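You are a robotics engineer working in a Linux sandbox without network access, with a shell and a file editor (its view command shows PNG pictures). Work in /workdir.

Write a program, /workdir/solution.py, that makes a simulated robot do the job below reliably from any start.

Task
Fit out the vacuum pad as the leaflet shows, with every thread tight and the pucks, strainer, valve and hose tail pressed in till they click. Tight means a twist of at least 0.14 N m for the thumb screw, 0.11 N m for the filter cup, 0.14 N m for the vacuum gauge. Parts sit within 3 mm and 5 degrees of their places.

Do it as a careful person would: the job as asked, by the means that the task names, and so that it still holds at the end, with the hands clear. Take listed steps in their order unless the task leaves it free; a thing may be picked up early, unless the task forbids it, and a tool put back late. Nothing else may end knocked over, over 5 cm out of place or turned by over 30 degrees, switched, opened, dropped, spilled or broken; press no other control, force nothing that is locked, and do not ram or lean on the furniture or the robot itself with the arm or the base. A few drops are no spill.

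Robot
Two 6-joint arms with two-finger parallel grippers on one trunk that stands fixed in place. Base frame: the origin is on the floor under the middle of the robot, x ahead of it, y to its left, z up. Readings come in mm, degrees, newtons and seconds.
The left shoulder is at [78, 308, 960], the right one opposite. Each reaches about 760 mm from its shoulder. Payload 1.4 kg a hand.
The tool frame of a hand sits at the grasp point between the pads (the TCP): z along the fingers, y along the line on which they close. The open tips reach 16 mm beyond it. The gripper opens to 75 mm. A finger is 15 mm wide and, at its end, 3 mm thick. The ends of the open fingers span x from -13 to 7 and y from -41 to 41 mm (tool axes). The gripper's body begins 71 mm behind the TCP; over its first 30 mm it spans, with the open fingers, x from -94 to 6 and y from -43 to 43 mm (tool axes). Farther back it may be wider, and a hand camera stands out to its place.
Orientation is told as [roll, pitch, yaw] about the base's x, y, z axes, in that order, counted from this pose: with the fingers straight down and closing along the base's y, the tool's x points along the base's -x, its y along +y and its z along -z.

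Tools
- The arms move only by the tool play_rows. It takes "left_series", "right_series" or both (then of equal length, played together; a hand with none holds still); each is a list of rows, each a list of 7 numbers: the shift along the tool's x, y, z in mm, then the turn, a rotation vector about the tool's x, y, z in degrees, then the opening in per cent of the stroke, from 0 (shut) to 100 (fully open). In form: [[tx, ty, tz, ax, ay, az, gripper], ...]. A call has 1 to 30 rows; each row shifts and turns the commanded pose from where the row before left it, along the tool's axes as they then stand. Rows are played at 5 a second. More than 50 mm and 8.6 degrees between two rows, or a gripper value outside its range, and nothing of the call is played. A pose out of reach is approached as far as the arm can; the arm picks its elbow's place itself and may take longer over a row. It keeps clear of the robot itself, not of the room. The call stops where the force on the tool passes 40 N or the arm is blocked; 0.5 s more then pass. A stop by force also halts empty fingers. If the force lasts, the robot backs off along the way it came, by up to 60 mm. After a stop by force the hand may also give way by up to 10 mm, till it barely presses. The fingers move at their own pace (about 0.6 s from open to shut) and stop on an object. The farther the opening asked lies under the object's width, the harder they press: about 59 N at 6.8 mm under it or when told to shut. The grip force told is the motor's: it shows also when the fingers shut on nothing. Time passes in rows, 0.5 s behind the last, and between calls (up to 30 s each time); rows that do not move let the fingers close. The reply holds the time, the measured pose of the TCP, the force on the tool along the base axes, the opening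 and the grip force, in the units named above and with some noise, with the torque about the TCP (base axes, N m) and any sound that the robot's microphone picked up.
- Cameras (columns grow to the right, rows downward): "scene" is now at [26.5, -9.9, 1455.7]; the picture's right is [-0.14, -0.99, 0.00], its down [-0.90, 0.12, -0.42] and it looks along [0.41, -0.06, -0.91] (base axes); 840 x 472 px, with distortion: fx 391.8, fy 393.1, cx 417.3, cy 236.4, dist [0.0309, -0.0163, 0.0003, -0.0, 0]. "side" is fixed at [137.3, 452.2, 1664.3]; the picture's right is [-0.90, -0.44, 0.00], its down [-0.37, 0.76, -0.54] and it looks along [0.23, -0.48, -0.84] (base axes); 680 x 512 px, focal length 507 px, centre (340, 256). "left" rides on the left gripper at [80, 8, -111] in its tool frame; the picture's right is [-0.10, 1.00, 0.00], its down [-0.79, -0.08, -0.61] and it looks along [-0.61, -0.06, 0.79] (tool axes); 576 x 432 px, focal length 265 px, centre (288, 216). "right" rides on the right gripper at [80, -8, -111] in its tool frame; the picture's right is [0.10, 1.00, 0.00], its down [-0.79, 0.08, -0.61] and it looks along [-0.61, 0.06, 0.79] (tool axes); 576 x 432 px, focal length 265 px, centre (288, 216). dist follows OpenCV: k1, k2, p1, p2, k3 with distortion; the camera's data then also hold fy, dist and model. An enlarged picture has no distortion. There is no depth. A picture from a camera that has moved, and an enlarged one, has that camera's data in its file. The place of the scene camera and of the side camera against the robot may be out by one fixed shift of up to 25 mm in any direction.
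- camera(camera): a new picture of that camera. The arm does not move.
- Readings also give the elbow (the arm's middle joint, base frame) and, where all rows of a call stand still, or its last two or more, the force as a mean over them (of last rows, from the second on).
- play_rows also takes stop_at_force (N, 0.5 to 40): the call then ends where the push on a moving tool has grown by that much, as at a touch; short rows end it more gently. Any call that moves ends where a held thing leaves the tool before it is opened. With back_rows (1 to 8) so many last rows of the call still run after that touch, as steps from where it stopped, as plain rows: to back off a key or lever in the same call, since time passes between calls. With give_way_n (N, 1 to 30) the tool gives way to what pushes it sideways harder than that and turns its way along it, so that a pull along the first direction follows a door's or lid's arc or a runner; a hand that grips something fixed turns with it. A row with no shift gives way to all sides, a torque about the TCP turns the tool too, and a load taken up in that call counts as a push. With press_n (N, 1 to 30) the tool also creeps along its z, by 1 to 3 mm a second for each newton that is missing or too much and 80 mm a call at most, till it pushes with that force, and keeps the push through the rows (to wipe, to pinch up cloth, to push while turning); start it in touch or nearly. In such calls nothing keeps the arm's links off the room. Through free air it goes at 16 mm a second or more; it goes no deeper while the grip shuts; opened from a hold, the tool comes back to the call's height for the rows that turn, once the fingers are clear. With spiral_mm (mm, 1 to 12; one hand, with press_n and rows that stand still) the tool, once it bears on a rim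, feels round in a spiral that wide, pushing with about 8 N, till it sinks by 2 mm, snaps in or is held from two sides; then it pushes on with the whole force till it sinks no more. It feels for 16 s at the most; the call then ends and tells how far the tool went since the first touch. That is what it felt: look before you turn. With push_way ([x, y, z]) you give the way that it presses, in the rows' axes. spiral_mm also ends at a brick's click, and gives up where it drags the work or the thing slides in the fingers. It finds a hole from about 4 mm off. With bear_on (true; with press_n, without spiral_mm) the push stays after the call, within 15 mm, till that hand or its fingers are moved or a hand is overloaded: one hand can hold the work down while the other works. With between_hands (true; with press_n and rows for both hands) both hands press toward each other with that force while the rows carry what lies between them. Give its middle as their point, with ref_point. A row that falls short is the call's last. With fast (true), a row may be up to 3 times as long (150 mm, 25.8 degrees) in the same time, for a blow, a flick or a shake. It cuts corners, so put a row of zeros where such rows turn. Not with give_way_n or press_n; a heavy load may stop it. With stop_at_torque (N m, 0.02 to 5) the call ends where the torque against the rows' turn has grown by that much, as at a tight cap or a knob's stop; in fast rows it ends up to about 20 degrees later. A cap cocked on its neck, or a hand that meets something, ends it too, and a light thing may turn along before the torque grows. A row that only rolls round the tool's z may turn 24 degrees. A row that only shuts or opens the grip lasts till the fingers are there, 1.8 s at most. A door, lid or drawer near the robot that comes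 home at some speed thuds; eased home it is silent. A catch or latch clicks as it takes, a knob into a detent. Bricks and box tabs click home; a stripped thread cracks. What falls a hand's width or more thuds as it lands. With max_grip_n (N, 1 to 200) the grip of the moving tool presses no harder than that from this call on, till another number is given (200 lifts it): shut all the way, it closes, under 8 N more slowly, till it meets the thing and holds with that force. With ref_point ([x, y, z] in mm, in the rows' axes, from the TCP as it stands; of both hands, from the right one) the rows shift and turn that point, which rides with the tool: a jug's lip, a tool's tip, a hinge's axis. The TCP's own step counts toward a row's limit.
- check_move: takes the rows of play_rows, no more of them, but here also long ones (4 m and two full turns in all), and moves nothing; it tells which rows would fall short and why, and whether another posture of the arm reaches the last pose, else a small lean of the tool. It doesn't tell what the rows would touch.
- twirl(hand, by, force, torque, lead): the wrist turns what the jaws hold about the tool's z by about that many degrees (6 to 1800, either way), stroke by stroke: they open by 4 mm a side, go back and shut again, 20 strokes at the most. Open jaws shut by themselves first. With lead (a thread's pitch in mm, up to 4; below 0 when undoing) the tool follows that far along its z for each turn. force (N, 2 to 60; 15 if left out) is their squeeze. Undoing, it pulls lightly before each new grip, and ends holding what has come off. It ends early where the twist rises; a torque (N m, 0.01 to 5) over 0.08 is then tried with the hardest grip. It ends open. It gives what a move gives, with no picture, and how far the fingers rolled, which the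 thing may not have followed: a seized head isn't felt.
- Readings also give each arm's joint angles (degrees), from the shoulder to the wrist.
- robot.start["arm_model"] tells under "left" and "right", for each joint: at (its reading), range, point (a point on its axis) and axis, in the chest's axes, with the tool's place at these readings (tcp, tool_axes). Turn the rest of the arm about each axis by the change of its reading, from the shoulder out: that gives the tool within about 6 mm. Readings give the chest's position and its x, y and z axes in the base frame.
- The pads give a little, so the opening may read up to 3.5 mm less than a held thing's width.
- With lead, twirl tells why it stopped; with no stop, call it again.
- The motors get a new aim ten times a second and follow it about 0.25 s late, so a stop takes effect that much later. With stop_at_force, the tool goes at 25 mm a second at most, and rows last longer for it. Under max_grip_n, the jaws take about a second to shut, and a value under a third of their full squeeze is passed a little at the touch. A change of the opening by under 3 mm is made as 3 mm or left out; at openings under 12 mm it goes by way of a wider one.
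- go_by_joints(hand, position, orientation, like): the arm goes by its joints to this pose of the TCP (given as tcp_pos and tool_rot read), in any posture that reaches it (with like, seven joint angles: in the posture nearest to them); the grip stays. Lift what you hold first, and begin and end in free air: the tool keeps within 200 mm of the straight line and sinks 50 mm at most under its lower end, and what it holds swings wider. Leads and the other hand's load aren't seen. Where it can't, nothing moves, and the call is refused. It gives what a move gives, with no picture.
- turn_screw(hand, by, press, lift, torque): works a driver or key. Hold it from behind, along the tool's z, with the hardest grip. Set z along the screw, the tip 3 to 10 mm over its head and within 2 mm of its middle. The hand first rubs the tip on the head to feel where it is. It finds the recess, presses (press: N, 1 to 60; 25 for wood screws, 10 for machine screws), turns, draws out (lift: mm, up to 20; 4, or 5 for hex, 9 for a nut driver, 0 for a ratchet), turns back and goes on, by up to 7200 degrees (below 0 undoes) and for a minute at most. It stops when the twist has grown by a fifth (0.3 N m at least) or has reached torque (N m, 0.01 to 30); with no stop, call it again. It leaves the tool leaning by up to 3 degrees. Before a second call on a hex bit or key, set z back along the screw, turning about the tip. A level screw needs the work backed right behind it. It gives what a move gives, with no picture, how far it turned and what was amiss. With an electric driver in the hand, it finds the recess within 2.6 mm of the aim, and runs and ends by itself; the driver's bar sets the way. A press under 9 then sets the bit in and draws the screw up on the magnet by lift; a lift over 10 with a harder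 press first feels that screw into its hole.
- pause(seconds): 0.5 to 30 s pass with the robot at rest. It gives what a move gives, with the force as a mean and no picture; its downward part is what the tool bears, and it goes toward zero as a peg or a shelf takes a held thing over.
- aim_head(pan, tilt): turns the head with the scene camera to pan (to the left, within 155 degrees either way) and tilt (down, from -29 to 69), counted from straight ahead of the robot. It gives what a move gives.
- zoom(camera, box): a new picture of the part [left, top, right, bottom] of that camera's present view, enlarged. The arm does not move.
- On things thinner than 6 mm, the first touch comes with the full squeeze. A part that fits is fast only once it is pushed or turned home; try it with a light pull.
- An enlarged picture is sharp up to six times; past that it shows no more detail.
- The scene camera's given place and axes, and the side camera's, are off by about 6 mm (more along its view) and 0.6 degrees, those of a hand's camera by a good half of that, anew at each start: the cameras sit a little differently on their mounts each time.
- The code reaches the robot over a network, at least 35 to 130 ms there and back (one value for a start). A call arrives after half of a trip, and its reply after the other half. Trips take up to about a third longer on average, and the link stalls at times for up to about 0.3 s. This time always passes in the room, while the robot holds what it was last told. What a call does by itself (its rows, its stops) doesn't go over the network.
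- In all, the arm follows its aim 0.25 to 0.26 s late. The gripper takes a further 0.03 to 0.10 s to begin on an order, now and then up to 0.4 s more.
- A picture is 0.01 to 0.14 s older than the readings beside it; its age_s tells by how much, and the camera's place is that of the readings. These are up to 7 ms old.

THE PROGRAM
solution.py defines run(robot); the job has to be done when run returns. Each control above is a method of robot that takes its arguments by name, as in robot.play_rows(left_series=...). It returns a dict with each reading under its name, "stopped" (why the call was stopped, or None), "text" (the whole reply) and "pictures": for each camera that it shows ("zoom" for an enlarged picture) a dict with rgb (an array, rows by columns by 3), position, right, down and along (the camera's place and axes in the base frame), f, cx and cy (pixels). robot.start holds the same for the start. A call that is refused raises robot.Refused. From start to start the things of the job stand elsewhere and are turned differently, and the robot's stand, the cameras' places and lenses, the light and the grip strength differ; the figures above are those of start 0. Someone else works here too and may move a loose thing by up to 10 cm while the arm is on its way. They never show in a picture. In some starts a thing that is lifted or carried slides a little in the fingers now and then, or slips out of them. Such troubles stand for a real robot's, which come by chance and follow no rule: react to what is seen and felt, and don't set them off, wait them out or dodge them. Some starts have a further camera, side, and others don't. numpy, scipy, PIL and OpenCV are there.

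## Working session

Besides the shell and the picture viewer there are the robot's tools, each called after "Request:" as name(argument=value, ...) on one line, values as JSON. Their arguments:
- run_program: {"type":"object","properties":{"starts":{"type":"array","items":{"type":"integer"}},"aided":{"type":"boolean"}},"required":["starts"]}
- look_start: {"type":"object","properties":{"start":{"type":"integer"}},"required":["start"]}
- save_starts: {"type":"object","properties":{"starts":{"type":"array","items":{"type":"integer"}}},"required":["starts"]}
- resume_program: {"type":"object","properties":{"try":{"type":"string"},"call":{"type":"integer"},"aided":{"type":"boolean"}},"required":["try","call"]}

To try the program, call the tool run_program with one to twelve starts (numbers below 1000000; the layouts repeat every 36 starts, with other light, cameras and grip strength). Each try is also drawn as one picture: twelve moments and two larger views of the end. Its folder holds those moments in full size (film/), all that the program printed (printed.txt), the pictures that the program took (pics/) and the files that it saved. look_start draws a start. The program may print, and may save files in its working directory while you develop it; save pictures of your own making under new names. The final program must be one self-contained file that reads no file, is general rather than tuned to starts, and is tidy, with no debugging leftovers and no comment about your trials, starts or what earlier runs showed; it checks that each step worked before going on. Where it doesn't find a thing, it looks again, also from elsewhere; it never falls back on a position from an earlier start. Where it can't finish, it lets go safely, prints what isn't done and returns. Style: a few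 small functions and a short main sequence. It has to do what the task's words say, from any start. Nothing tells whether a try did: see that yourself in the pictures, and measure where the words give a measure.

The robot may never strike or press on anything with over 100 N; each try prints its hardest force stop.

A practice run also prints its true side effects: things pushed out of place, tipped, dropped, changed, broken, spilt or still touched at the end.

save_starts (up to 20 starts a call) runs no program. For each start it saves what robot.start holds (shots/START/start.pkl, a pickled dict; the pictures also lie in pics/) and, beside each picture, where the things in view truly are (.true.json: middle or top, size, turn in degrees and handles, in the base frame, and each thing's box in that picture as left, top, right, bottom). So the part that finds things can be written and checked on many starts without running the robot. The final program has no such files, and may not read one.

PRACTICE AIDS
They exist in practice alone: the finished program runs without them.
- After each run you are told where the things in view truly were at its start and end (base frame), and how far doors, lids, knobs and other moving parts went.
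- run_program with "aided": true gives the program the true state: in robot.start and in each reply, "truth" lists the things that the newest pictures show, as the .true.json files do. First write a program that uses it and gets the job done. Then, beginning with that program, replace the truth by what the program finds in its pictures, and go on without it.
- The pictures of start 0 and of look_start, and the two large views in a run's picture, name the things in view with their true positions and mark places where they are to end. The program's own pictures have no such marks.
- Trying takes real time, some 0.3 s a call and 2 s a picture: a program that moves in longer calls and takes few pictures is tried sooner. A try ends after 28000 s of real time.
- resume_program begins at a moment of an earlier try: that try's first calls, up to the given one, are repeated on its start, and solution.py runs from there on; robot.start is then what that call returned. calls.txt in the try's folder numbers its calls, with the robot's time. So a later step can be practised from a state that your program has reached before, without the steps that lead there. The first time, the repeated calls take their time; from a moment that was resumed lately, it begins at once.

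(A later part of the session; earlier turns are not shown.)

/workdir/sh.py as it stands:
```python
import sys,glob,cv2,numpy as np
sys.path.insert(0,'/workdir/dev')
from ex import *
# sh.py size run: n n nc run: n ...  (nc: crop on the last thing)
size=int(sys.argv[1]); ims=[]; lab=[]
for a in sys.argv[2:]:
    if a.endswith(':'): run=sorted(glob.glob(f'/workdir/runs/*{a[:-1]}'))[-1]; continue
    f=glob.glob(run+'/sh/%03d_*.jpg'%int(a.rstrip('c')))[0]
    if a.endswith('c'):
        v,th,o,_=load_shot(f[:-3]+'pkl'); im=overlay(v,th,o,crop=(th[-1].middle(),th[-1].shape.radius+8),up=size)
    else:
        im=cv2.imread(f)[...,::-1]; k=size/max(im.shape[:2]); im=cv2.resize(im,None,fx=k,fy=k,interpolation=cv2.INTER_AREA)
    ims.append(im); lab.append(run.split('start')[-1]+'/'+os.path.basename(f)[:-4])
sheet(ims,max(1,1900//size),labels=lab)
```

```bash
cd /workdir; for s in 8 0 4 7; do echo "## $s"; grep -h "=====\|TROUBLE\|stands\|ERR" runs/041_start$s/log.txt | sed 's/TROUBLE/!/; s/===== /\n/; s/stands [a-z ]* /h/; s/the //g' | tr '\n' '|' | sed 's/||/\n/g' | cut -c1-330; echo; done
```

```text
## 8
|0 manifold 121.9
1 screw 161.3|h5.4|h5.79|h4.58|! screw does not get tight 486.5|h1.22
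2 screw 635.7|h5.3|h2.57|h4.88|! screw does not get tight 1097.5|h5.25|h1.63
3 puck 1351.1|! puck does not find its hole 1461.6|! puck does not find its hole 1599.2|h-0.53
4 puck 1675.6|! puck does not find its hole 1774.9|h0.02
5 puck 1846.2|! left arm did not get to its aim 1881.3|h1.22
6 puck 1951.6|h0.82
7 strainer 2038.2|h0.79
8 long strip 2094.4|h2.51|h2.21|h2.98|h2.79|! long strip does not go down 2209.9|! no fitting grip on long strip 2362.8|! long strip is not where it was 2388.2
9 short strip 2388.2|! short strip does not go into groove 2559.2|h0.78|h1.43
10 short strip 2668.0|h5.84|h3.05|h5.8|h2.84|! short strip does not go down 2772.1|h5.07|h5.37|h1.87|h2.21|! short strip does not go down 2890.6|h1.68|h2.03
11 long strip 2978.9|! long strip does not go into groove 3164.8|h2.0|h1.44
12 fence 3375.3|h-0.02|h0.19
13 cartridge 3460.6|h1.01
14 cup 3518.6|h2.4|h1.26
15 gauge 3865.4|! gauge is stuck 3886.7|h3.28|h2.57|h3.01|! gauge does not get tight 4551.5|h3.11|h2.67|h2.81|! gauge does not get tight 5127.9
16 hose tail 5127.9|h1.32
17 valve 5190.5|h1.14|

## 0
! fingers missed strainer 113.6|! fingers missed strainer 140.2
0 manifold 144.3|! right arm did not get to its aim 175.4
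1 screw 240.6|h5.1|h5.62|! manifold is not where it was 428.1|h5.45|! manifold is not where it was 522.7|h4.62|! manifold is not where it was 597.4
2 screw 597.4|! screw is not where it was 616.1|h5.35|h4.27|h5.59|! screw does not get tight 969.9|h5.49|h4.89|h5.5|! screw does not get tight 1188.1
3 puck 1188.1|h-1.09
4 puck 1281.8|h0.05
5 puck 1344.8|h-1.43
6 puck 1415.2|h0.48
7 strainer 1471.5|h0.57
8 long strip 1621.4|h5.05|h6.12|h3.38|h5.68|! long strip does not go down 1744.1|! long strip does not go into groove 1984.3|! no fitting grip on long strip 2134.3
9 short strip 2134.3|h0.59|h-0.02
10 short strip 2228.6|! fingers missed short strip 2247.9|! fingers missed short strip 2278.1|h1.32|h1.32
11 long strip 2420.5|! fingers missed long strip 2441.8|h0.09|h0.25
12 fence 2540.3|! pad is not where it was 2561.8|! fence is stuck 2571.7|! no way to take fence 2592.2
13 cartridge 2592.2|h0.31
14 cup 2658.6|h3.02|h3.89|h0.74
15 gauge 3019.6|! gauge is not where it was 3026.6|! gauge is not where it was 3048.4|! gauge does not find its hole 3223.7
16 hose tail 3223.7|h1.64
17 valve 3302.2|! valve does not find its hole 3403.3|! fingers missed valve 3446.2|! fingers missed valve 3478.8|

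## 4
|0 manifold 139.5
1 screw 214.8|h5.18|h5.35|h5.66|! screw does not get tight 460.9|h5.24|h5.3|h5.41|! screw does not get tight 677.0|h5.22|h5.27|h5.09|! screw does not get tight 891.1
2 screw 891.1|h5.32|h5.08|h5.6|! screw does not get tight 1186.8|h4.85|h5.47|h5.05|! screw does not get tight 1402.5|h5.39|h5.17|h5.46|! screw does not get tight 1629.7
3 puck 1629.7|! puck does not find its hole 1765.2|h-1.18
4 puck 1846.9|h0.03
5 puck 1907.0|h1.82
6 puck 1953.2|h0.52
7 strainer 2016.5|h0.61
8 long strip 2071.0|! long strip does not go into groove 2231.8|h2.88|h2.74|h3.45|h3.71|! long strip does not go down 2359.6|! no fitting grip on long strip 2515.1
9 short strip 2515.1|h1.03|h1.56
10 short strip 2614.4|h2.34|h2.59|h2.33|h3.02|! short strip does not go down 2727.3|! no way to take short strip 2745.9|h1.83|h3.51|h3.52|h4.63|! short strip does not go down 2876.1
11 long strip 2876.1|! long strip does not go into groove 3064.6|h1.16|h1.08
12 fence 3169.1|h1.51|h0.85
13 cartridge 3256.4|h0.77
14 cup 3311.2|h4.51|h2.75|h4.26|! cup does not get tight 3716.5|h2.07
15 gauge 3815.9|h2.58|h2.39|h2.46|! gauge does not get tight 4376.3|h2.9|h2.8|h3.27|! gauge does not get tight 5005.3|h2.11
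16 hose tail 5124.2|h1.22
17 valve 5173.1|h-0.77|

## 7
|0 manifold 123.5
1 screw 165.2|h5.94|h6.7|h2.58|! screw does not get tight 619.4|h1.2
2 screw 679.2|h4.03|h6.02|h4.24|! screw does not get tight 1219.2|h2.81|h2.13
3 puck 1443.3|! puck does not find its hole 1551.2|h-0.4
4 puck 1627.9|h-1.45
5 puck 1682.8|h0.52
6 puck 1752.1|h0.26
7 strainer 1839.8|h2.65|h2.48|h2.45|! strainer does not click home 1945.4|h2.83|h2.71|h2.46|! strainer does not click home 2036.7|h2.78|h2.8|h2.83|! strainer does not click home 2128.1
8 long strip 2128.1|h1.9|h2.46|h1.76|h1.26
9 short strip 2239.6|h-0.19|h0.87
10 short strip 2323.7|h1.36|h1.8
11 long strip 2397.1|h1.61|h0.74
12 fence 2479.8|h-1.05|h-0.44
13 cartridge 2564.3|h2.04
14 cup 2618.1|h2.51|h5.86|h6.43|! cup does not get tight 3029.7|h2.43|! stopped in row 8 (right hand): held thing left tool; commanded pose is now measured one 3223.7|h2.38|h6.5|h2.31|! cup does not get tight 3674.6
15 gauge 3674.6|h3.9|h4.61|h3.94|! gauge does not get tight 4325.5|h4.33|h5.07|h3.99|! gauge does not get tight 4916.8|h4.4|h4.31|h4.33|! gauge does not get tight 5510.6
16 hose tail 5510.6|h2.01
17 valve 5613.3|h2.33|h1.88|
```

```bash
cd /workdir && sed -n '/===== 1 screw/,/===== 2 screw/p' runs/041_start7/log.txt | grep "stroke\|down\|stands\|sank\|heard\|measure s" | cut -c1-90 | sed 's/  */ /g' | head -75
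```

```text
set down 18.3 [ 327. -421.6 771.2] tilt 1.89 78.0
 sank [ 0.3 -0.2 5.4 -0.1 0.1 -0. ] 1.8
 down [-0.1 -0.3 5.1 -0.3 -0.1 0.1] 3.2
measure screw 0.75 [ 0.6 -0.1 5.4 -0. -0.3 -0. ]
measure screw 0.79 [-0. 0.7 3.6 -0. -0.1 0. ]
strokes right 200 1
 stroke 242.7 20.5 [ 0.1 -0.4 1.5 -0.2 -0. 20.4] -0.01 1
 stroke 251.7 20.5 [ 0.3 0.5 2. -0. 0.5 67.4] 0.02 0
 stroke 259.2 20.3 [ 0.1 -0.1 0.8 -0.3 0.2 -161.6] 0.04 0
 stroke 266.3 20.5 [ 0.5 0.8 2.4 -0.1 0.3 71.3] -0.03 1
 stroke 275.8 20.3 [ 0.3 0.7 1.8 0.2 0.3 67.7] 0.05 0
 stroke 282.5 20.5 [ -0.6 0.9 2.7 -0.1 0.4 118.8] 0.0 1
 stroke 290.0 20.5 [ 1.8 1. 1.1 -0.5 0.7 29.6] -0.05 2
stands screw 5.94
measure screw 0.76 [ 0.5 -0.5 3. -0. -0.2 -0. ]
strokes right 200 -1
 stroke 319.9 20.3 [ 0.9 0.5 -0.3 0.1 -0.2 160.3] -0.05 0
 stroke 327.8 20.3 [ 2. 0.3 1.1 0.5 -0.3 160.2] -0.08 0
 stroke 335.5 20.3 [ 1.6 0.4 0.4 0.3 0.1 160. ] -0.01 0
 stroke 343.8 20.5 [ 1.9 0.9 0.6 0.3 0.2 160.1] -0.07 0
 stroke 352.1 20.3 [ 1.7 0.8 0.4 0.5 -0.4 160.3] -0.04 0
 stroke 360.0 20.3 [ 1.5 0.6 0.3 0.4 0. 160.3] -0.01 0
 stroke 368.0 20.5 [ 2.2 -0.4 0.7 0.5 -0.1 160.1] -0.03 0
 stroke 376.1 20.5 [ 1.9 1.2 0.3 -0.1 0.1 160. ] 0.0 0
measure screw 0.8 [-0.2 0.7 3.7 0.1 -0.1 -0. ]
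strokes right 200 1
 stroke 391.2 20.3 [ 1. 0.3 0.2 -0.1 -0.3 -160.4] 0.02 0
 stroke 398.2 20.8 [ 1. 0.1 1.3 -0.2 -0.1 21.5] -0.06 1
 stroke 403.2 20.5 [-0.6 -0.4 1.6 -0.2 -0. 11.7] -0.04 2
stands screw 6.7
measure screw 0.78 [ 0.2 -0.6 4.1 -0.1 0. -0. ]
strokes right 200 -1
 stroke 431.2 20.3 [ 1.8 -0. -1.1 -0.1 -0.3 160.3] -0.06 0
 stroke 439.1 20.3 [ 1.6 0.4 0.1 0.2 -0.1 160. ] -0.03 0
 stroke 447.0 20.5 [ 2. -0.8 0.3 0.5 0. 160.2] -0.01 0
 stroke 454.9 20.3 [ 1.5 -0.1 0.1 0.4 0.1 160.3] -0.04 0
measure screw 0.81 [-0. 0.7 4. 0.2 0. -0. ]
strokes right 200 1
 stroke 469.1 20.8 [ 0.8 0.3 1.6 -0.2 -0.3 -160.1] 0.07 0
 stroke 478.3 20.3 [ 1.4 0.7 1. -0.4 -0.3 -161.9] -0.04 1
 stroke 488.1 20.3 [ 0.9 0.7 1.2 -0.4 0.9 68.4] 0.02 0
 stroke 495.5 20.3 [ 1.2 0.1 0.7 -0.2 -0.4 -160.5] 0.07 0
 stroke 502.1 20.5 [ 0.4 -0.1 1.8 -0.5 0. 18.2] -0.06 1
 stroke 510.6 20.5 [ 1.4 1.6 1.7 -0. 0.4 67.4] 0.02 0
 stroke 518.5 20.8 [ 0.9 0.2 1.8 -0.4 0.3 -161.7] 0.04 0
 stroke 527.0 20.8 [ 0.7 0.3 1.6 -0.2 0.2 -161.6] 0.06 0
 stroke 535.5 20.5 [ 0.7 0.1 1.2 -0.3 -0.3 -161.6] 0.06 0
 stroke 542.3 20.5 [ 1. 0. 0.9 -0.2 0.1 41.3] -0.02 1
 stroke 551.1 20.5 [ 1. 0.1 1.5 0.1 0.4 67.5] 0.07 0
 stroke 558.2 20.5 [ 1.8 0.3 2.6 -0.9 -0.1 -161.4] 0.06 0
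 stroke 566.6 20.3 [ 2. 0.4 2.2 -0.6 -0.3 -161.6] 0.06 0
 stroke 573.3 20.3 [ 0.8 -0. 1.2 -0.2 0.3 20.7] -0.03 1
 stroke 583.0 20.5 [ 1. 0.6 2.2 -0.1 0.4 67.6] 0.05 0
 stroke 589.0 20.3 [ 0.9 0.3 1.9 0. 0.2 78.8] -0.04 1
 stroke 598.2 20.5 [ 1. 1.1 1.8 -0.2 0.5 67.6] 0.07 0
 stroke 603.2 20.5 [ 1.1 0.3 1. -0.1 -0.1 4.1] -0.03 1
stands screw 2.58
measure screw 0.76 [ 0. -0.5 1.2 0.2 0.1 0. ]
measure screw 0.8 [-0.1 -0. 0.1 0. 0. 0. ]
strokes right 200 1
 stroke 644.8 20.5 [ 0.8 0.4 0.6 -0.4 -0.1 16.6] -0.09 1
 stroke 653.3 20.3 [ 0.8 -0.1 1.7 0.1 0.4 66.3] 0.17 0
 stroke 658.5 20.3 [ 0.4 0. 1.1 -0.2 -0. 13.6] -0.34 1
 stroke 662.9 20.5 [-1.5 0.3 1.9 -0.2 0.1 -0.6] -0.12 2
stands screw 1.2
```

```bash
cd /workdir && sed -n '/===== 1 screw/,/===== 2 screw/p' runs/041_start4/log.txt | grep "stroke\|down\|stands\|sank\|heard\|measure [sm]\|slide" | cut -c1-90 | sed 's/  */ /g' | head -18; echo;  sed -n '/===== 15 gauge/,/===== 16/p' runs/041_start4/log.txt | grep "stroke\|down\|stands\|sank\|heard\|measure [g]" | cut -c1-90 | sed 's/  */ /g' | head -32; grep -h heard runs/041*/log.txt | sort | uniq -c
```

```text
 sank [-0.6 0.5 4.9 -0.1 0.2 -0.1] 3.1
 down [-0.7 0.5 4.4 -0.3 0.4 0.1] 4.4
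measure screw 0.8 [-0.4 -0.5 5.8 0.1 0.2 0. ]
measure screw 0.82 [-0.8 0. 4.3 -0.1 0.1 0. ]
strokes right 200 1
 stroke 278.0 20.8 [ 1.2 0.4 0.8 -0.3 0.1 48.8] -0.02 1
 stroke 283.0 21.0 [-1.2 0.9 1.6 -0.3 -0.2 2.4] 0.01 2
stands screw 5.18
measure screw 0.74 [-0.7 0.2 6.2 -0.2 -0.1 0. ]
strokes right 200 -1
 stroke 312.4 20.8 [ 1.9 -0.6 -0.5 0.2 -0.1 160.2] 0.01 0
 stroke 320.7 20.8 [ 1.3 -0.1 0.6 0.1 -0.1 160. ] -0.02 0
 stroke 328.6 20.7 [ 0.9 0.3 -0.9 0.3 0. 160.1] -0.01 0
measure screw 0.82 [-0.5 0.3 4.3 -0.2 0.1 0. ]
strokes right 200 1
 stroke 341.9 20.6 [ 0.9 0.5 -0.5 -0.5 -0.3 20.7] -0.02 1
 stroke 347.5 20.6 [ 0.2 0.4 -0.2 -0.3 -0. 13.9] 0.0 2
stands screw 5.35

 sank [ 0.1 -0.4 5.5 -0.1 0.1 -0.2] 2.6
 down [-0.3 -1.1 5. -0.1 0.3 -0.3] 5.1
measure gauge 0.67 [ 0.6 0.1 5.6 0.3 0. -0. ]
measure gauge 0.66 [ 0.1 -0.5 5.8 -0.8 0.2 -0. ]
strokes right 180 1
 stroke 3877.6 40.9 [ 0.7 0.2 0.2 0.2 0. 179.8] 0.07 0
 stroke 3885.7 40.9 [ 1.1 0.9 1.4 0. 0.2 179.8] 0.05 0
 stroke 3894.3 40.9 [ 0.8 0.6 1. -0.1 0.5 179.5] 0.08 0
 stroke 3902.8 40.8 [ 1.6 0.4 2.2 -0.1 0.7 179.6] 0.06 0
 stroke 3911.3 40.8 [ 1. -0. 1.3 0. 0.4 179.7] 0.04 0
 stroke 3919.8 40.6 [ 1.2 1.4 1.3 -0.2 0.7 176.9] -0.16 1
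 stroke 3926.9 40.6 [ 0.9 -0.3 1.6 -0.3 0.7 2.2] -0.11 2
stands gauge 2.58
measure gauge 0.65 [ 0.3 0.2 2.6 0.3 -0.1 0. ]
strokes right 180 -1
 stroke 3956.8 40.6 [ 1.8 -0.3 -1.2 -1.1 0.4 -179.7] -0.02 0
 stroke 3964.9 40.6 [ 3.6 0.4 -0.1 -1.5 0.1 -179.7] -0.04 0
 stroke 3972.8 40.6 [ 3.8 -0.1 1.2 -1.4 0.4 -179.6] -0.07 0
 stroke 3980.8 40.5 [ 2.6 0.1 0.1 -1.2 0.3 -179.7] -0.08 0
 stroke 3988.9 40.5 [ 3. 0.6 -0. -1.4 0.4 -179.8] -0.07 0
 stroke 3997.2 40.5 [ 2.6 -0.7 0.2 1.4 -0.3 179.9] -0.02 0
 stroke 4005.1 40.4 [ 1.9 0.9 0.6 -0.6 0.1 -179.6] -0.03 0
 stroke 4013.2 40.4 [ 3.6 0.1 1.4 -1.2 -0.2 -179.7] -0.01 0
 stroke 4021.1 40.4 [ 4.1 1. 0.4 -1.2 -0.2 -179.5] -0.03 0
measure gauge 0.67 [ 0.2 -0.5 5.6 -0.6 0.1 0. ]
strokes right 190 1
 stroke 4036.3 40.9 [ 1.4 -0.1 0.7 0.5 0.1 179.9] 0.08 0
 stroke 4045.2 40.9 [ 1.7 0.8 1.1 0.3 0.6 179.7] 0.04 0
 stroke 4053.4 40.9 [ 2.1 1.3 2.1 -0.7 -0.2 -179.9] 0.01 0
 stroke 4061.9 40.9 [ 3. 1.1 0.9 0.7 0.2 179.9] 0.05 0
 stroke 4071.1 40.9 [ 2. 0.3 1.6 0.7 0.2 179.8] 0.05 0
 stroke 4079.7 40.9 [ 0.9 0.8 1.4 0.5 0.2 179.4] 0.11 0
      2    << heard: pop
     29    << heard: snap
```

```bash
cd /workdir && for s in 8 0; do sed -n '/===== 9 short/,/===== 10/p' runs/041_start$s/log.txt | grep "lay\|#\|arrive\|take\|strip w\|TROU\|held" | cut -c1-120 | sed 's/  */ /g' | tail -17; echo; done; sed -n '/===== 12 fence/,/===== 13/p' runs/041_start0/log.txt | cut -c1-110 | sed 's/  */ /g' | head -30
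```

```text
 held 0.87 [ 0.2 0.4 0. -0. 0.1 0. ]
arrive short strip 1.01 tilt 9.71
 held 0.82 [-0. -0. 0.1 -0. 0.1 0. ]
 #126 aim
 held 0.77 [-0.1 0. 0.1 0. 0. -0. ]
 #127 aim
 lay (-4, -3, 1.5, 16, 3) [ -1.2 1.5 5.4 -15.2 2.4 0.3] [-0.4, -0.7, 4.2]
 lay (0.5, -3, 1.5, 16, 3) [ 0.2 0.7 5.8 -15.6 2.8 0.4] [0.1, -2.8, 2.2]
 lay (0.5, -3, 1.5, 16, 0) [ 0.9 1.2 4.7 -15.7 -0.2 -0.1] [-1.7, 0.9, 2.0]
 lay (0.5, 0.5, 0.5, 16, 0) [ -0.7 2.7 4.9 -15.9 0.2 -0.1] [2.5, -2.0, 4.1]
 lay (0.5, 0.5, 0, 0, 0) [ 0.3 1.4 2.7 0.1 0.3 -0.1] [-2.0, 0.6, 2.5]
 lay (-1, 0, 0, 0, 0) [-1.7 2.1 2.4 0.2 0.1 -0.1] [-2.8, 3.3, 4.1]
 lay (0, -1, 0, 0, 0) [ 1.5 -1.5 2.7 0. -0.1 0.2] [-2.2, 0.3, 3.8]
 lay (1, 0, 0, 0, 0) [ 1.2 -0.7 2.8 -0. -0. 0.2] [2.1, -3.1, 3.7]
 lay (0, 1, 0, 0, 0) [-1.6 2. 2.6 0.1 0.3 -0.1] [3.7, -2.5, 5.2]
 lay (0, 0, 0, 0, 0) [ 0.7 -0.1 2.2 0.1 0.1 0.1] [-1.9, 2.1, 4.7]
 #128 measure

 held 0.69 [-0.2 -0.2 0.3 -0. 0.1 0. ]
arrive short strip 7.2 tilt 40.07
 held 0.81 [ 0.1 -0.1 -0.1 -0. -0. 0. ]
 #114 aim
 held 0.77 [-0.9 0.1 0.2 -0. 0. 0. ]
 #115 aim
 lay (-4, -3, 1.5, 16, 3) [ -1.3 0.2 5.5 -15.3 2.4 0.5] [-1.1, 0.7, 3.8]
 lay (0.5, -3, 1.5, 16, 3) [ 1.3 -1.2 5.9 -15.5 2.6 0.3] [1.1, -3.4, 3.0]
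 lay (0.5, -3, 1.5, 16, 0) [ 1. 0.1 3. -15.5 -0.2 -0.2] [-2.2, 1.1, 2.4]
 lay (0.5, 0.5, 0.5, 16, 0) [ -1.9 2.8 3.6 -15.5 0.2 -0.5] [2.5, -2.2, 3.9]
 lay (0.5, 0.5, 0, 0, 0) [ 0.1 1. 1.8 0.7 -0.1 -0.1] [-3.1, 0.9, 1.0]
 lay (-1, 0, 0, 0, 0) [-2.9 1. 2.3 0.4 -0.1 -0.1] [2.5, 0.2, 3.3]
 lay (0, -1, 0, 0, 0) [ 1.1 -2.5 2. 0. -0.2 0.1] [-3.2, 0.1, 2.0]
 lay (1, 0, 0, 0, 0) [ 1. -2. 1.8 0.1 -0.2 0. ] [0.7, -1.9, 2.6]
 lay (0, 1, 0, 0, 0) [-2.5 1.2 1.9 0.4 -0.1 -0.3] [1.1, 0.5, 1.7]
 lay (0, 0, 0, 0, 0) [ 0.7 -1. 1.3 0.3 -0.3 0.1] [-2.2, 1.2, 2.7]
 #116 measure

===== 12 fence 2540.3
 rest/free 0.9 0.89 0.58 [-0. -0.1 0.3]
 #137 inspect
 seen fence 0.9 [ 1.7 2.5 -0.6] 0.31
take fence left 25.07 tilt 49.95 16 23
 #138 hover
 seen fence 0.62 [ 1.4 -2. 0.1] 1.19
 settle [-1. -0.8 -0.6]
 grip 15.1 [-1.1 0.8 0.3 0. -0.1 -0.2]
 held 0.35 [ 1.3 -1. -0.5 -0. 0. 0. ]
arrive fence 15.59 tilt 50.06
 work pad 0.45 [-10.3 -10.8 0.1 -0. -0.1 -0.4]
 work pad 0.44 [-10.9 -25.5 -1.6 -0.1 -0.1 -0.5]
 work pad 0.42 [-1.7 -3.6 -0.2 -0. -0. -0.2]
 #139 lost work
TROUBLE the pad is not where it was 2561.8
TROUBLE the fence is stuck 2571.7
anchor True [ 2.7 1. -23.3 -0. 0.9 -0.4] time: 2579.6
left_tcp_pos: [147.0, 474.2, 975.7]
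left_tool_rot: [-0.2, -0.3, 0.2]
left_ft_force: [1.0, 0.8, 0.4]
left_ft_torque: [0.06, -0.02, -0.05]

found fence 0.87 [589.6 -58.8 27.2] 89.24
found gauge 0.42 [ 551.1 -263.2 33.1] 90.63
 #140 survey
 rest/free 0.85 0.89 90.05 [ 0. 0.7 -1.3]
 #141 inspect
 seen fence 0.85 [-1. 0.6 1.4] 89.83
TROUBLE no way to take the fence 2592.2
```

```bash
cd /workdir && for s in 8 0 4 7; do echo "## $s"; awk '/=====/{h=$2} /lay \(0, 0, 0, 0, 0\)/{printf "%s:%s %s %s %s %s| ",h,$7,$8,$9,$10,$11} /stands.*strip/{printf "h%s ",$4}' <(sed 's/\[ */[/g; s/  */ /g' runs/041_start$s/log.txt); echo; done; ls runs/041_start8/sh | grep measure | sed -n '40,60p' | tr '\n' ' '; python3 sh.py 620 041_start8: 128 041_start0: 116 139
```

```text
## 8
8:[0.1 -0.4 1.7 -0.2 -0.1| h2.51 h2.21 h2.98 h2.79 9:[0.3 -1.3 3.5 -0.1 0.2| 9:[-3.8 -1.1 3.6 -0.2 0.6| 9:[-0.2 -1.3 3.8 -0.1 0.2| 9:[-0.6 0.4 3. -0. 0.1| 9:[0.4 -1.5 4.1 -0.5 0.2| 9:[0.7 -0.1 2.2 0.1 0.1| h0.78 h1.43 10:[-0.3 0.8 0.5 0.1 0.1| h5.84 h3.05 h5.8 h2.84 10:[1.7 -1. 0.2 -0.1 -0.5| h5.07 h5.37 h1.87 h2.21 10:[0.6 0.1 1.2 0. 0.2| h1.68 h2.03 11:[-4. 5.1 8.1 0.4 0.5| 11:[-3.7 -1.6 8. -0.7 0.6| 11:[-4.6 -1. 7.9 -0.1 1.| 11:[-4.2 0.8 7.6 -0.3 0.7| 11:[-2.1 0.5 7.8 -0.3 0.4| 11:[-4.6 0.1 8.1 -0.5 0.7| 11:[-1.4 -0.8 8.5 -0.9 0.1| 11:[-2.7 0.1 8.6 -0.6 0.4| 11:[-0.3 0.3 2.5 0. 0.1| h2.0 h1.44 
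## 0
8:[-0.6 -0.9 1.1 -0.2 -0.1| h5.05 h6.12 h3.38 h5.68 8:[-6.6 1.5 13.5 0.3 1.4| 8:[-4.9 1.7 13.1 0.3 1.| 8:[-6.1 1.6 14.2 0.2 1.4| 8:[-6.4 1.1 14. 0.2 1.3| 8:[-6.7 4.3 14.3 0.8 1.4| 9:[0.7 -1. 1.3 0.3 -0.3| h0.59 h-0.02 10:[-0.9 -3.1 4.4 -0.4 0.3| 10:[-0.2 -1.4 1.4 0.2 0.2| h1.32 h1.32 11:[-0.6 -0. 0.4 -0.2 0.| h0.09 h0.25 
## 4
8:[-1. 0.1 4. 0.2 0.1| 8:[-0.8 -0.8 3.9 -0.1 0.3| 8:[0. 0.7 3.9 0.2 0.1| 8:[-0.8 -0.2 4.1 0.1 0.2| 8:[0.1 -0.6 4.1 0.1 0.1| 8:[1. -0.6 2.2 0. -0.1| h2.88 h2.74 h3.45 h3.71 9:[-0.8 0.3 2.2 -0.1 0.4| h1.03 h1.56 10:[-0.3 1.5 2.4 0.1 0.1| h2.34 h2.59 h2.33 h3.02 10:[-0.5 1. -0.4 0.1 0.2| h1.83 h3.51 h3.52 h4.63 11:[-5. -1. 9.3 -0.1 1.5| 11:[-2. -0.5 9.3 -0.2 0.7| 11:[-3. -1. 8.4 -0.1 1.1| 11:[-2.4 -0.3 7.5 -0.1 0.8| 11:[0.6 6.8 4.9 0.9 -0.5| 11:[-0.5 0.2 1.4 -0. 0.1| h1.16 h1.08 
## 7
8:[0.2 -0.8 1.8 -0.2 -0.1| h1.9 h2.46 h1.76 h1.26 9:[-0.3 0.8 0.8 0.2 -0.| h-0.19 h0.87 10:[-0. 1. 0.3 -0. 0.| h1.36 h1.8 11:[-0.4 -0. 0.7 -0. 0.2| h1.61 h0.74 
035_measure.pkl 036_measure.jpg 036_measure.pkl 059_measure.jpg 059_measure.pkl 073_measure.jpg 073_measure.pkl 081_measure.jpg 081_measure.pkl 088_measure.jpg 088_measure.pkl 089_measure.jpg 089_measure.pkl 094_measure.jpg 094_measure.pkl 099_measure.jpg 099_measure.pkl 128_measure.jpg 128_measure.pkl 133_measure.jpg 133_measure.pkl 
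```

View /workdir/pics/m.png

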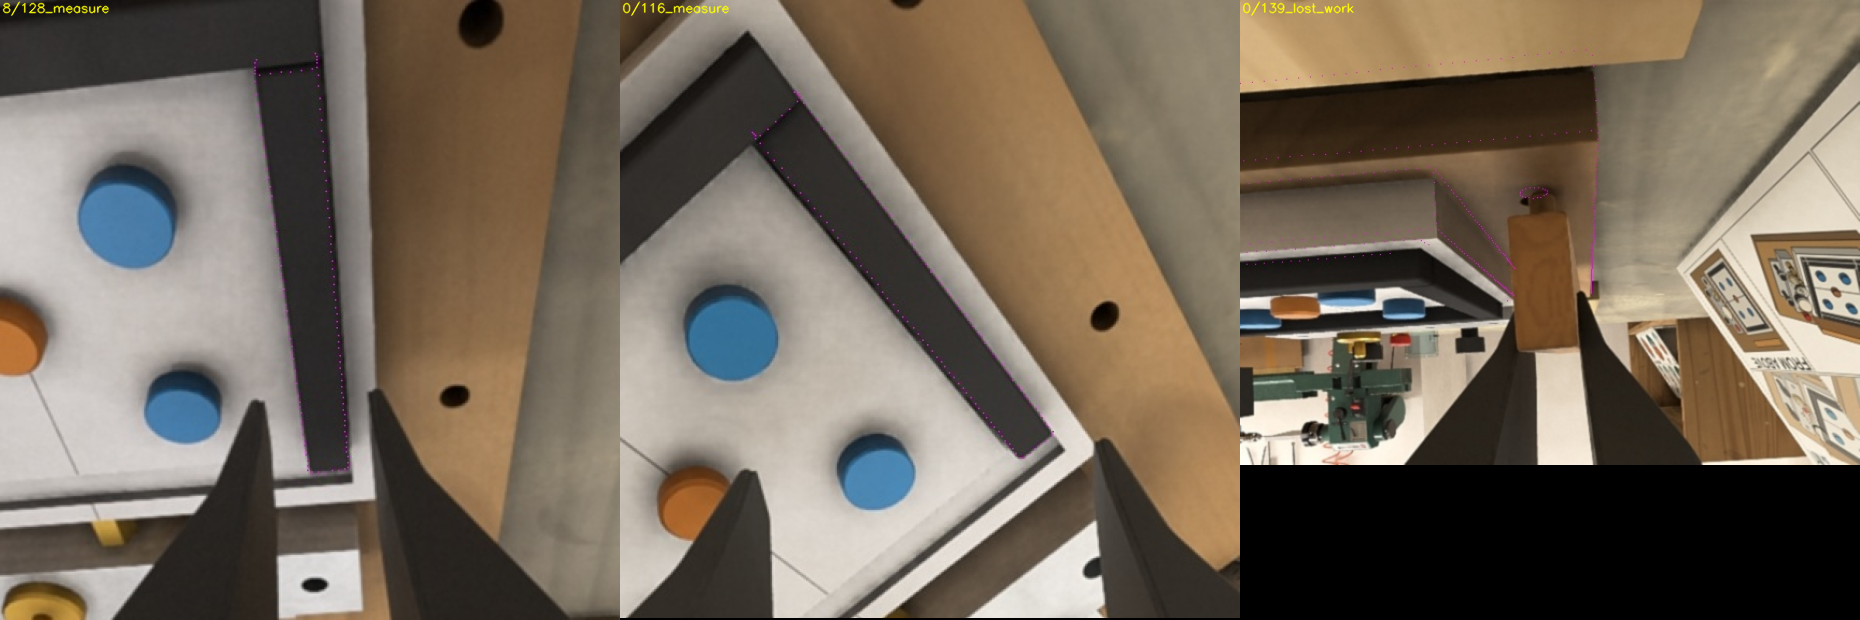

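```bash
cd /workdir && for s in 8 4 7; do sed -n '/===== 3 puck/,/===== 4/p' runs/041_start$s/log.txt | sed 's/\[ */[/g; s/  */ /g' | awk '/peck/{n++; if(n%8==1)print; next} /dry|held|arrive|take|grip|TROU|sank|work|#.*aim/{print}' | cut -c1-70 | awk '/work|held|aim|dry/{k++; if(k>9 && !t)next} /TROU/{t=0;k=3} {print}' | tr '\n' '|' | cut -c1-1500; echo; echo; done
```

```text
take puck left 2.49 tilt 0.03 20.0 36.0| grip 19.0 [0.1 0. 0.1 0. 0. 0. ]| held 0.85 [0.1 1.3 0.4 -0. -0. -0. ]|arrive puck 0.51 tilt 0.13| work pad 0.81 [0.1 2.1 -0.9 -0.2 -0.1 0.2]| held 0.84 [-0.1 0.1 0.3 -0. -0. -0. ]| #39 aim| dry [-3.4 -0.1 12.9 -0.1 0. -0.2]| work pad 0.79 [-0. 0.3 -0.1 -0.1 0. 0.1]| held 0.83 [-0.1 0.1 0.2 -0. -0. 0. ]| #40 aim| peck [0. 0.] [0.9 -0.9 -0.4] 4.0| dry [0.3 1.2 11.5 0.1 0.1 -0.2]| peck [1.3 0.5] [1.5 -0.1 -0.4] 4.3| peck [1.5 1.3] [1.7 -0.6 -0.2] 4.3| peck [1.2 2.1] [2.2 -0.4 0.4] 4.9|TROUBLE the puck does not find its hole 1461.6|take puck left 3.54 tilt 0.03 20.0 36.0| grip 18.8 [0.4 0.5 0.8 -0.1 -0.1 0.1]| held 0.83 [-0.5 -0.1 0. 0. -0. -0. ]|arrive puck 0.5 tilt 0.32| work pad 0.79 [0.9 0.7 -0.3 -0. 0.1 0.2]| held 0.86 [0. -0. 0.4 0. -0. 0. ]| #48 aim| dry [-1.1 -0.5 13.7 -0.1 -0.1 -0.2]| work pad 0.77 [0.1 0.3 -0.3 0. -0. 0.1]| peck [0.1 -0.7] [-0.4 -1.1 -2.5] 4.0| peck [0.7 -1.4] [-1.1 -0.6 -3. ] 4.6| peck [1.5 -1.5] [1.7 -1.7 0.2] 4.6| peck [2.3 -1.1] [3.7 -2.9 0.3] 6.6|TROUBLE the puck does not find its hole 1599.2|take puck left 6.29 tilt 40.97 20.0 36.0| grip 18.5 [1.2 0.4 0. 0. 0.4 0.2]| held 0.64 [-0.3 -0.4 0.3 -0. 0. 0. ]|arrive puck 0.91 tilt 10.22| work pad 0.76 [1.2 1.3 -0.3 -0. 0.1 0.2]| held 0.81 [-0. -0. 0.3 0. 0. -0. ]| #57 aim| dry [-1.4 -1.6 13.2 -0.4 -0.3 -0.1]| work pad 0.76 [-0.2 -0.4 -0.1 -0. -0.1 0. ]| sank [-0.4 0.4 3.4 -0.2 -0.4 -0.2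] 3.3|


take puck left 2.6 tilt 0.03 20.0 36.0| grip 19.2 [0.6 1.1 -0.4 0.4 0.3 -0.1]| held 0.8 [-0.6 0.7 0.1 -0. -0. -0. ]|arrive puck 0.44 tilt 0.3| work pad 0.79 [-0.5 -0.2 -0.8 -0.1 0. 0.1]| held 0.83 [-0.1 0.1 0.3 -0. -0. 0. ]| #67 aim| dry [-0.5 1.5 12.6 -0.2 0.1 0.1]| work pad 0.77 [-0.1 0. 0.3 -0.1 0.1 0. ]| held 0.83 [-0.1 0.1 0.2 -0. -0. 0. ]| #68 aim| peck [0. 0.] [-0. 0. -3.9] 3.7| dry [0.4 -0.4 13.5 -0.2 0. 0. ]| peck [1.3 0.5] [0.4 0.6 -3.5] 4.0| peck [1.5 1.3] [1.2 0.8 -0.9] 4.2| peck [1.2 2.1] [1.7 0.4 -0.4] 4.9|TROUBLE the puck does not find its hole 1765.2|take puck right 4.78 tilt 4.0 20.0 36.0| grip 19.3 [0.3 -1.2 -0.1 0.3 0. -0.1]| held 0.82 [0.4 0.1 0.2 0. 0. -0. ]|arrive puck 0.42 tilt 0.2| work pad 0.7 [1. 0. -0. 0.1 -0.2 -0.1]| held 0.82 [0.1 0. 0.1 0. 0. 0. ]| #76 aim| dry [-0.5 1.1 14.1 0.1 -0. 0.1]| work pad 0.7 [0.3 -0.5 -0. -0. 0. -0. ]| sank [0.3 -0.2 3.5 -0. -0.2 -0. ] 2.8|


take puck left 2.59 tilt 6.6 20.0 36.0| grip 18.7 [1.2 -0.3 0.5 0.3 0.2 -0.3]| held 0.55 [0. 0.8 0.2 6.4 3.9 -0. ]|arrive puck 0.68 tilt 7.26| work pad 0.65 [-1.1 0.2 -0.5 -0.2 0.2 -0. ]| held 0.7 [-0.1 0.1 0.2 -0. -0. 0. ]| #41 aim| dry [3.7 2.7 13.4 0.1 -0.1 0.3]| work pad 0.65 [0.9 0.5 -0.2 0.1 -0.1 -0. ]| held 0.66 [-0. 0.1 0.2 -0. -0. 0. ]| #42 aim| peck [0. 0.] [2. 1.9 1.3] 6.6| dry [-0.1 2.1 9.8 0.3 0.3 0.3]| peck [1.3 0.5] [2. -1.1 1. ] 5.3| peck [1.5 1.3] [2.6 -0.2 1.4] 5.0| peck [1.2 2.1] [1.1 0.8 1.4] 7.3|TROUBLE the puck does not find its hole 1551.2|take puck left 5.12 tilt 0.02 20.0 36.0| grip 18.5 [1. 0.9 0. 0.1 0. -0.2]| held 0.8 [0.1 -1. 0.1 -0. 0. 0. ]|arrive puck 0.55 tilt 0.01| work pad 0.8 [-0.6 -0.5 -0.6 0.1 0.1 -0.1]| held 0.77 [0. 0.1 0.3 -0. 0. 0. ]| #50 aim| dry [2.2 1.7 14.6 -0.1 -0. 0.1]| work pad 0.8 [0.5 0.2 0.5 -0. -0.1 0. ]| sank [0.1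 0.2 1.8 0. -0. 0.1] 3.3|
```

```bash
cd /workdir && sed -n '/===== 15 gauge/,$p' runs/041_start0/log.txt | sed 's/\[ */[/g; s/  */ /g' | awk '/peck/{n++; if(n%6==1)print; next} /seen|arrive|take|grip|TROU|sank|#.*(insp|hover)|=====|set down|found/{print} /held|#.*aim/{k++; if(k%7<2)print}' | cut -c1-70 | tr '\n' '|' | cut -c1-2600; echo; sed -n '1,/===== 0/p' runs/041_start0/log.txt | grep -v found | sed 's/\[ */[/g; s/  */ /g' | cut -c1-80 | tr '\n' '|' | cut -c1-1200; grep -h -B12 "gauge is stuck" runs/041_start8/log.txt | cut -c1-90 | tr '\n' '|'
```

```text
===== 15 gauge 3019.6| #158 inspect| seen gauge 0.45 [1.2 -2.8 -0.3] 89.98|TROUBLE the gauge is not where it was 3026.6|found gauge 0.36 [535. -244.3 15. ] 54.5| #160 inspect| seen gauge 0.41 [23.3 -8.3 0.1] 53.98|TROUBLE the gauge is not where it was 3048.4|found gauge 0.41 [551.1 -263.1 33.1] 90.52| #162 inspect| seen gauge 0.59 [8.9 -7.9 -8.2] 100.25|take gauge right 22.08 tilt 25.15 42.0 58.0| #163 hover| seen gauge 0.58 [0. 0.6 0. ] 101.35| grip 40.7 [-1. 0.4 0.9 -0. -0. 0.1]| held 0.58 [-1.1 0.5 -1.8 1. 4. -0. ]|set down 16.08 [369.8 -443.3 802.6] tilt 30.15 54.0| #164 inspect| seen gauge 0.65 [-0.3 3. -0.3] 54.15|take gauge right 5.63 tilt 34.15 42.0 58.0| #165 hover| seen gauge 0.71 [-0.4 -0.6 -0.2] 54.31| grip 40.3 [-0.6 -0.8 0.4 0.1 -0.1 -0.2]|arrive gauge 1.86 tilt 19.98| peck [0. 0.] [-0.8 0. -4.3] 2.6| held 0.63 [-0.1 -0. 0. 0. -0. -0. ]| #168 aim| peck [-0.3 1.2] [1.5 1. 1.6] 5.1| peck [-1.5 -0.9] [-0.9 0.2 -4. ] 3.5| peck [1.5 -1.5] [3.8 -0.7 1.7] 6.8| #171 aim| peck [1.2 2.1] [3.2 1.3 1.9] 5.5|TROUBLE the gauge does not find its hole 3223.7|===== 16 hose tail 3223.7|set down 50.62 [392.2 -372.1 794.9] tilt 34.67 54.0| #173 inspect| seen hose tail 0.75 [1. -0.2 -0.2] 0.04|take hose tail right 3.74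 tilt 0.04 8.4 24.4| #174 hover| seen hose tail 0.69 [-0.1 -2.1 0. ] 0.23| grip 7.6 [0.9 -0.6 -0.2 0.1 0.1 -0.1]| held 0.62 [0.1 0.2 -0.1 -0. -0. -0. ]|arrive hose tail 0.47 tilt 0.28| peck [0. 0.] [-0.4 0.7 -5.5] 0.8| sank [-0. 0.7 2. -0. 0.1 0.1] 2.1|===== 17 valve 3302.2| #178 inspect| seen valve 0.79 [3.1 -4.5 -4.7] 0.09|take valve right 3.64 tilt 10.02 20.0 36.0| #179 hover| seen valve 0.71 [0.1 2.4 -0. ] 0.19| grip 18.4 [0.4 0.6 0.5 0. -0. 0.1]|arrive valve 1.52 tilt 10.21| held 0.72 [-0.5 9.7 2.2 25.6 0.9 0. ]| #180 aim| peck [0.9 -0.6] [0.7 -0.3 -0.7] 2.7| peck [0.5 1.6] [1.6 1.4 -0.6] 2.4| #183 aim| peck [-2.1 0.1] [-1.5 -1.2 -0.2] 2.6| held 0.74 [0. -0. 0.1 -0. 0. 0. ]| peck [0.5 -2.3] [1.6 -1.3 0.3] 2.8| peck [2.4 1.2] [4.4 0.9 0.4] 3.1|TROUBLE the valve does not find its hole 3403.3|set down 56.58 [361.2 221.3 784.9] tilt 54.33 80.0| #187 inspect| seen valve 0.84 [-3.9 -1.6 -1.6] 83.95|take valve right 11.47 tilt 53.95 20.0 36.0| #188 hover| seen valve 0.71 [4.9 -1.7 1.2] 83.68|take valve right 10.58 tilt 53.68 20.0 36.0| #189 hover| seen valve 0.72 [0.1 0.3 0.3] 83.62| grip 0 [-4.7 0.3 -1. -0.1 -0.9 -0. ]|TROUBLE the fingers missed the valve 3446.2| #191 inspect| seen valve 0.79 [-3.9 1.5 -1.5] 83.84|take valve right 11.18 tilt 53.84 20.0 36.0| #192 hover| seen valve 0.72 [3.5 -1.1 1.5] 83.67| grip 0 [-5.8 -0.1 -0.8 0.1 -0.5 -0.1]|TRO

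 #1 survey|calibrated left [14.2 8.7 5.2 1.5 2.2 1.2 0.8 1. 5.4 2.9 1.8] 11|anchor True [1.2 -7.8 -13.8 2.2 0.4 -0.3] time: 83.1|left_tcp_pos: [147.6, 478.3, 1000.2]|left_tool_rot: [0.1, 0.4, 0.0]|left_ft_force: [0.4, 0.8, -1.1]|left_ft_torque: [-0.02, -0.02, 0.01]|le|calibrated right [29.8 9. 7.7 1.9 1. 2.2 1.7 0.9 4.1 3.2 1.3] 10| rest/free 0.8 0.83 175.04 [0.8 0.9 1.5]| #2 inspect| seen strainer 0.8 [-3.2 -1.8 -0. ] 179.99|take strainer left 67.87 tilt 40.0 11.0 27.0| #3 hover| seen strainer 0.76 [4.7 -0.4 0.1] 179.93| settle [-1. 1.6 -5.8]| grip 0 [-5.2 -0.1 -3.3 0.1 -0.5 -0. ]|TROUBLE the fingers missed the strainer 113.6| #4 survey| rest/free 0.81 0.84 175.34 [1. 0.7 1.7]| #5 inspect| seen strainer 0.81 [-4.5 0.9 -0.1] 179.99|take strainer left 67.95 tilt 40.01 11.0 27.0| #6 hover| seen strainer 0.75 [4.9 -0.5 0.1] 179.95| settle [0. 2.1 -5. ]| grip 0 [-4.7 -0.8 -2.6 0. -0.5 0.1]|TROUBLE the fingers missed the strainer 140.2| #7 survey|===== 0 manifold 144.3|
  poke 4 [0.6, 0.1, 5.1] [-0.7  0.8  1.3]|stands cup 1.26|===== 15 gauge 3865.4| rest/free 0.64 0.68 0.43 [-1.3 -1.2  3. ]|   #181 inspect| seen gauge 0.64 [0.7 1.2 0.9] 0.15|take gauge right 2.5 tilt 0.15 42.0 58.0|   #182 hover| seen gauge 0.64 [-2.1  0.3  0.6] 1.02|  settle [-1.4 -1.7 -1.7]|  settle [ 0.  -0.4  0.2]| grip 40.3 [-0.4 -0.   0.2  0.4  0.1  0. ]|TROUBLE the gauge is stuck 3886.7|
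```

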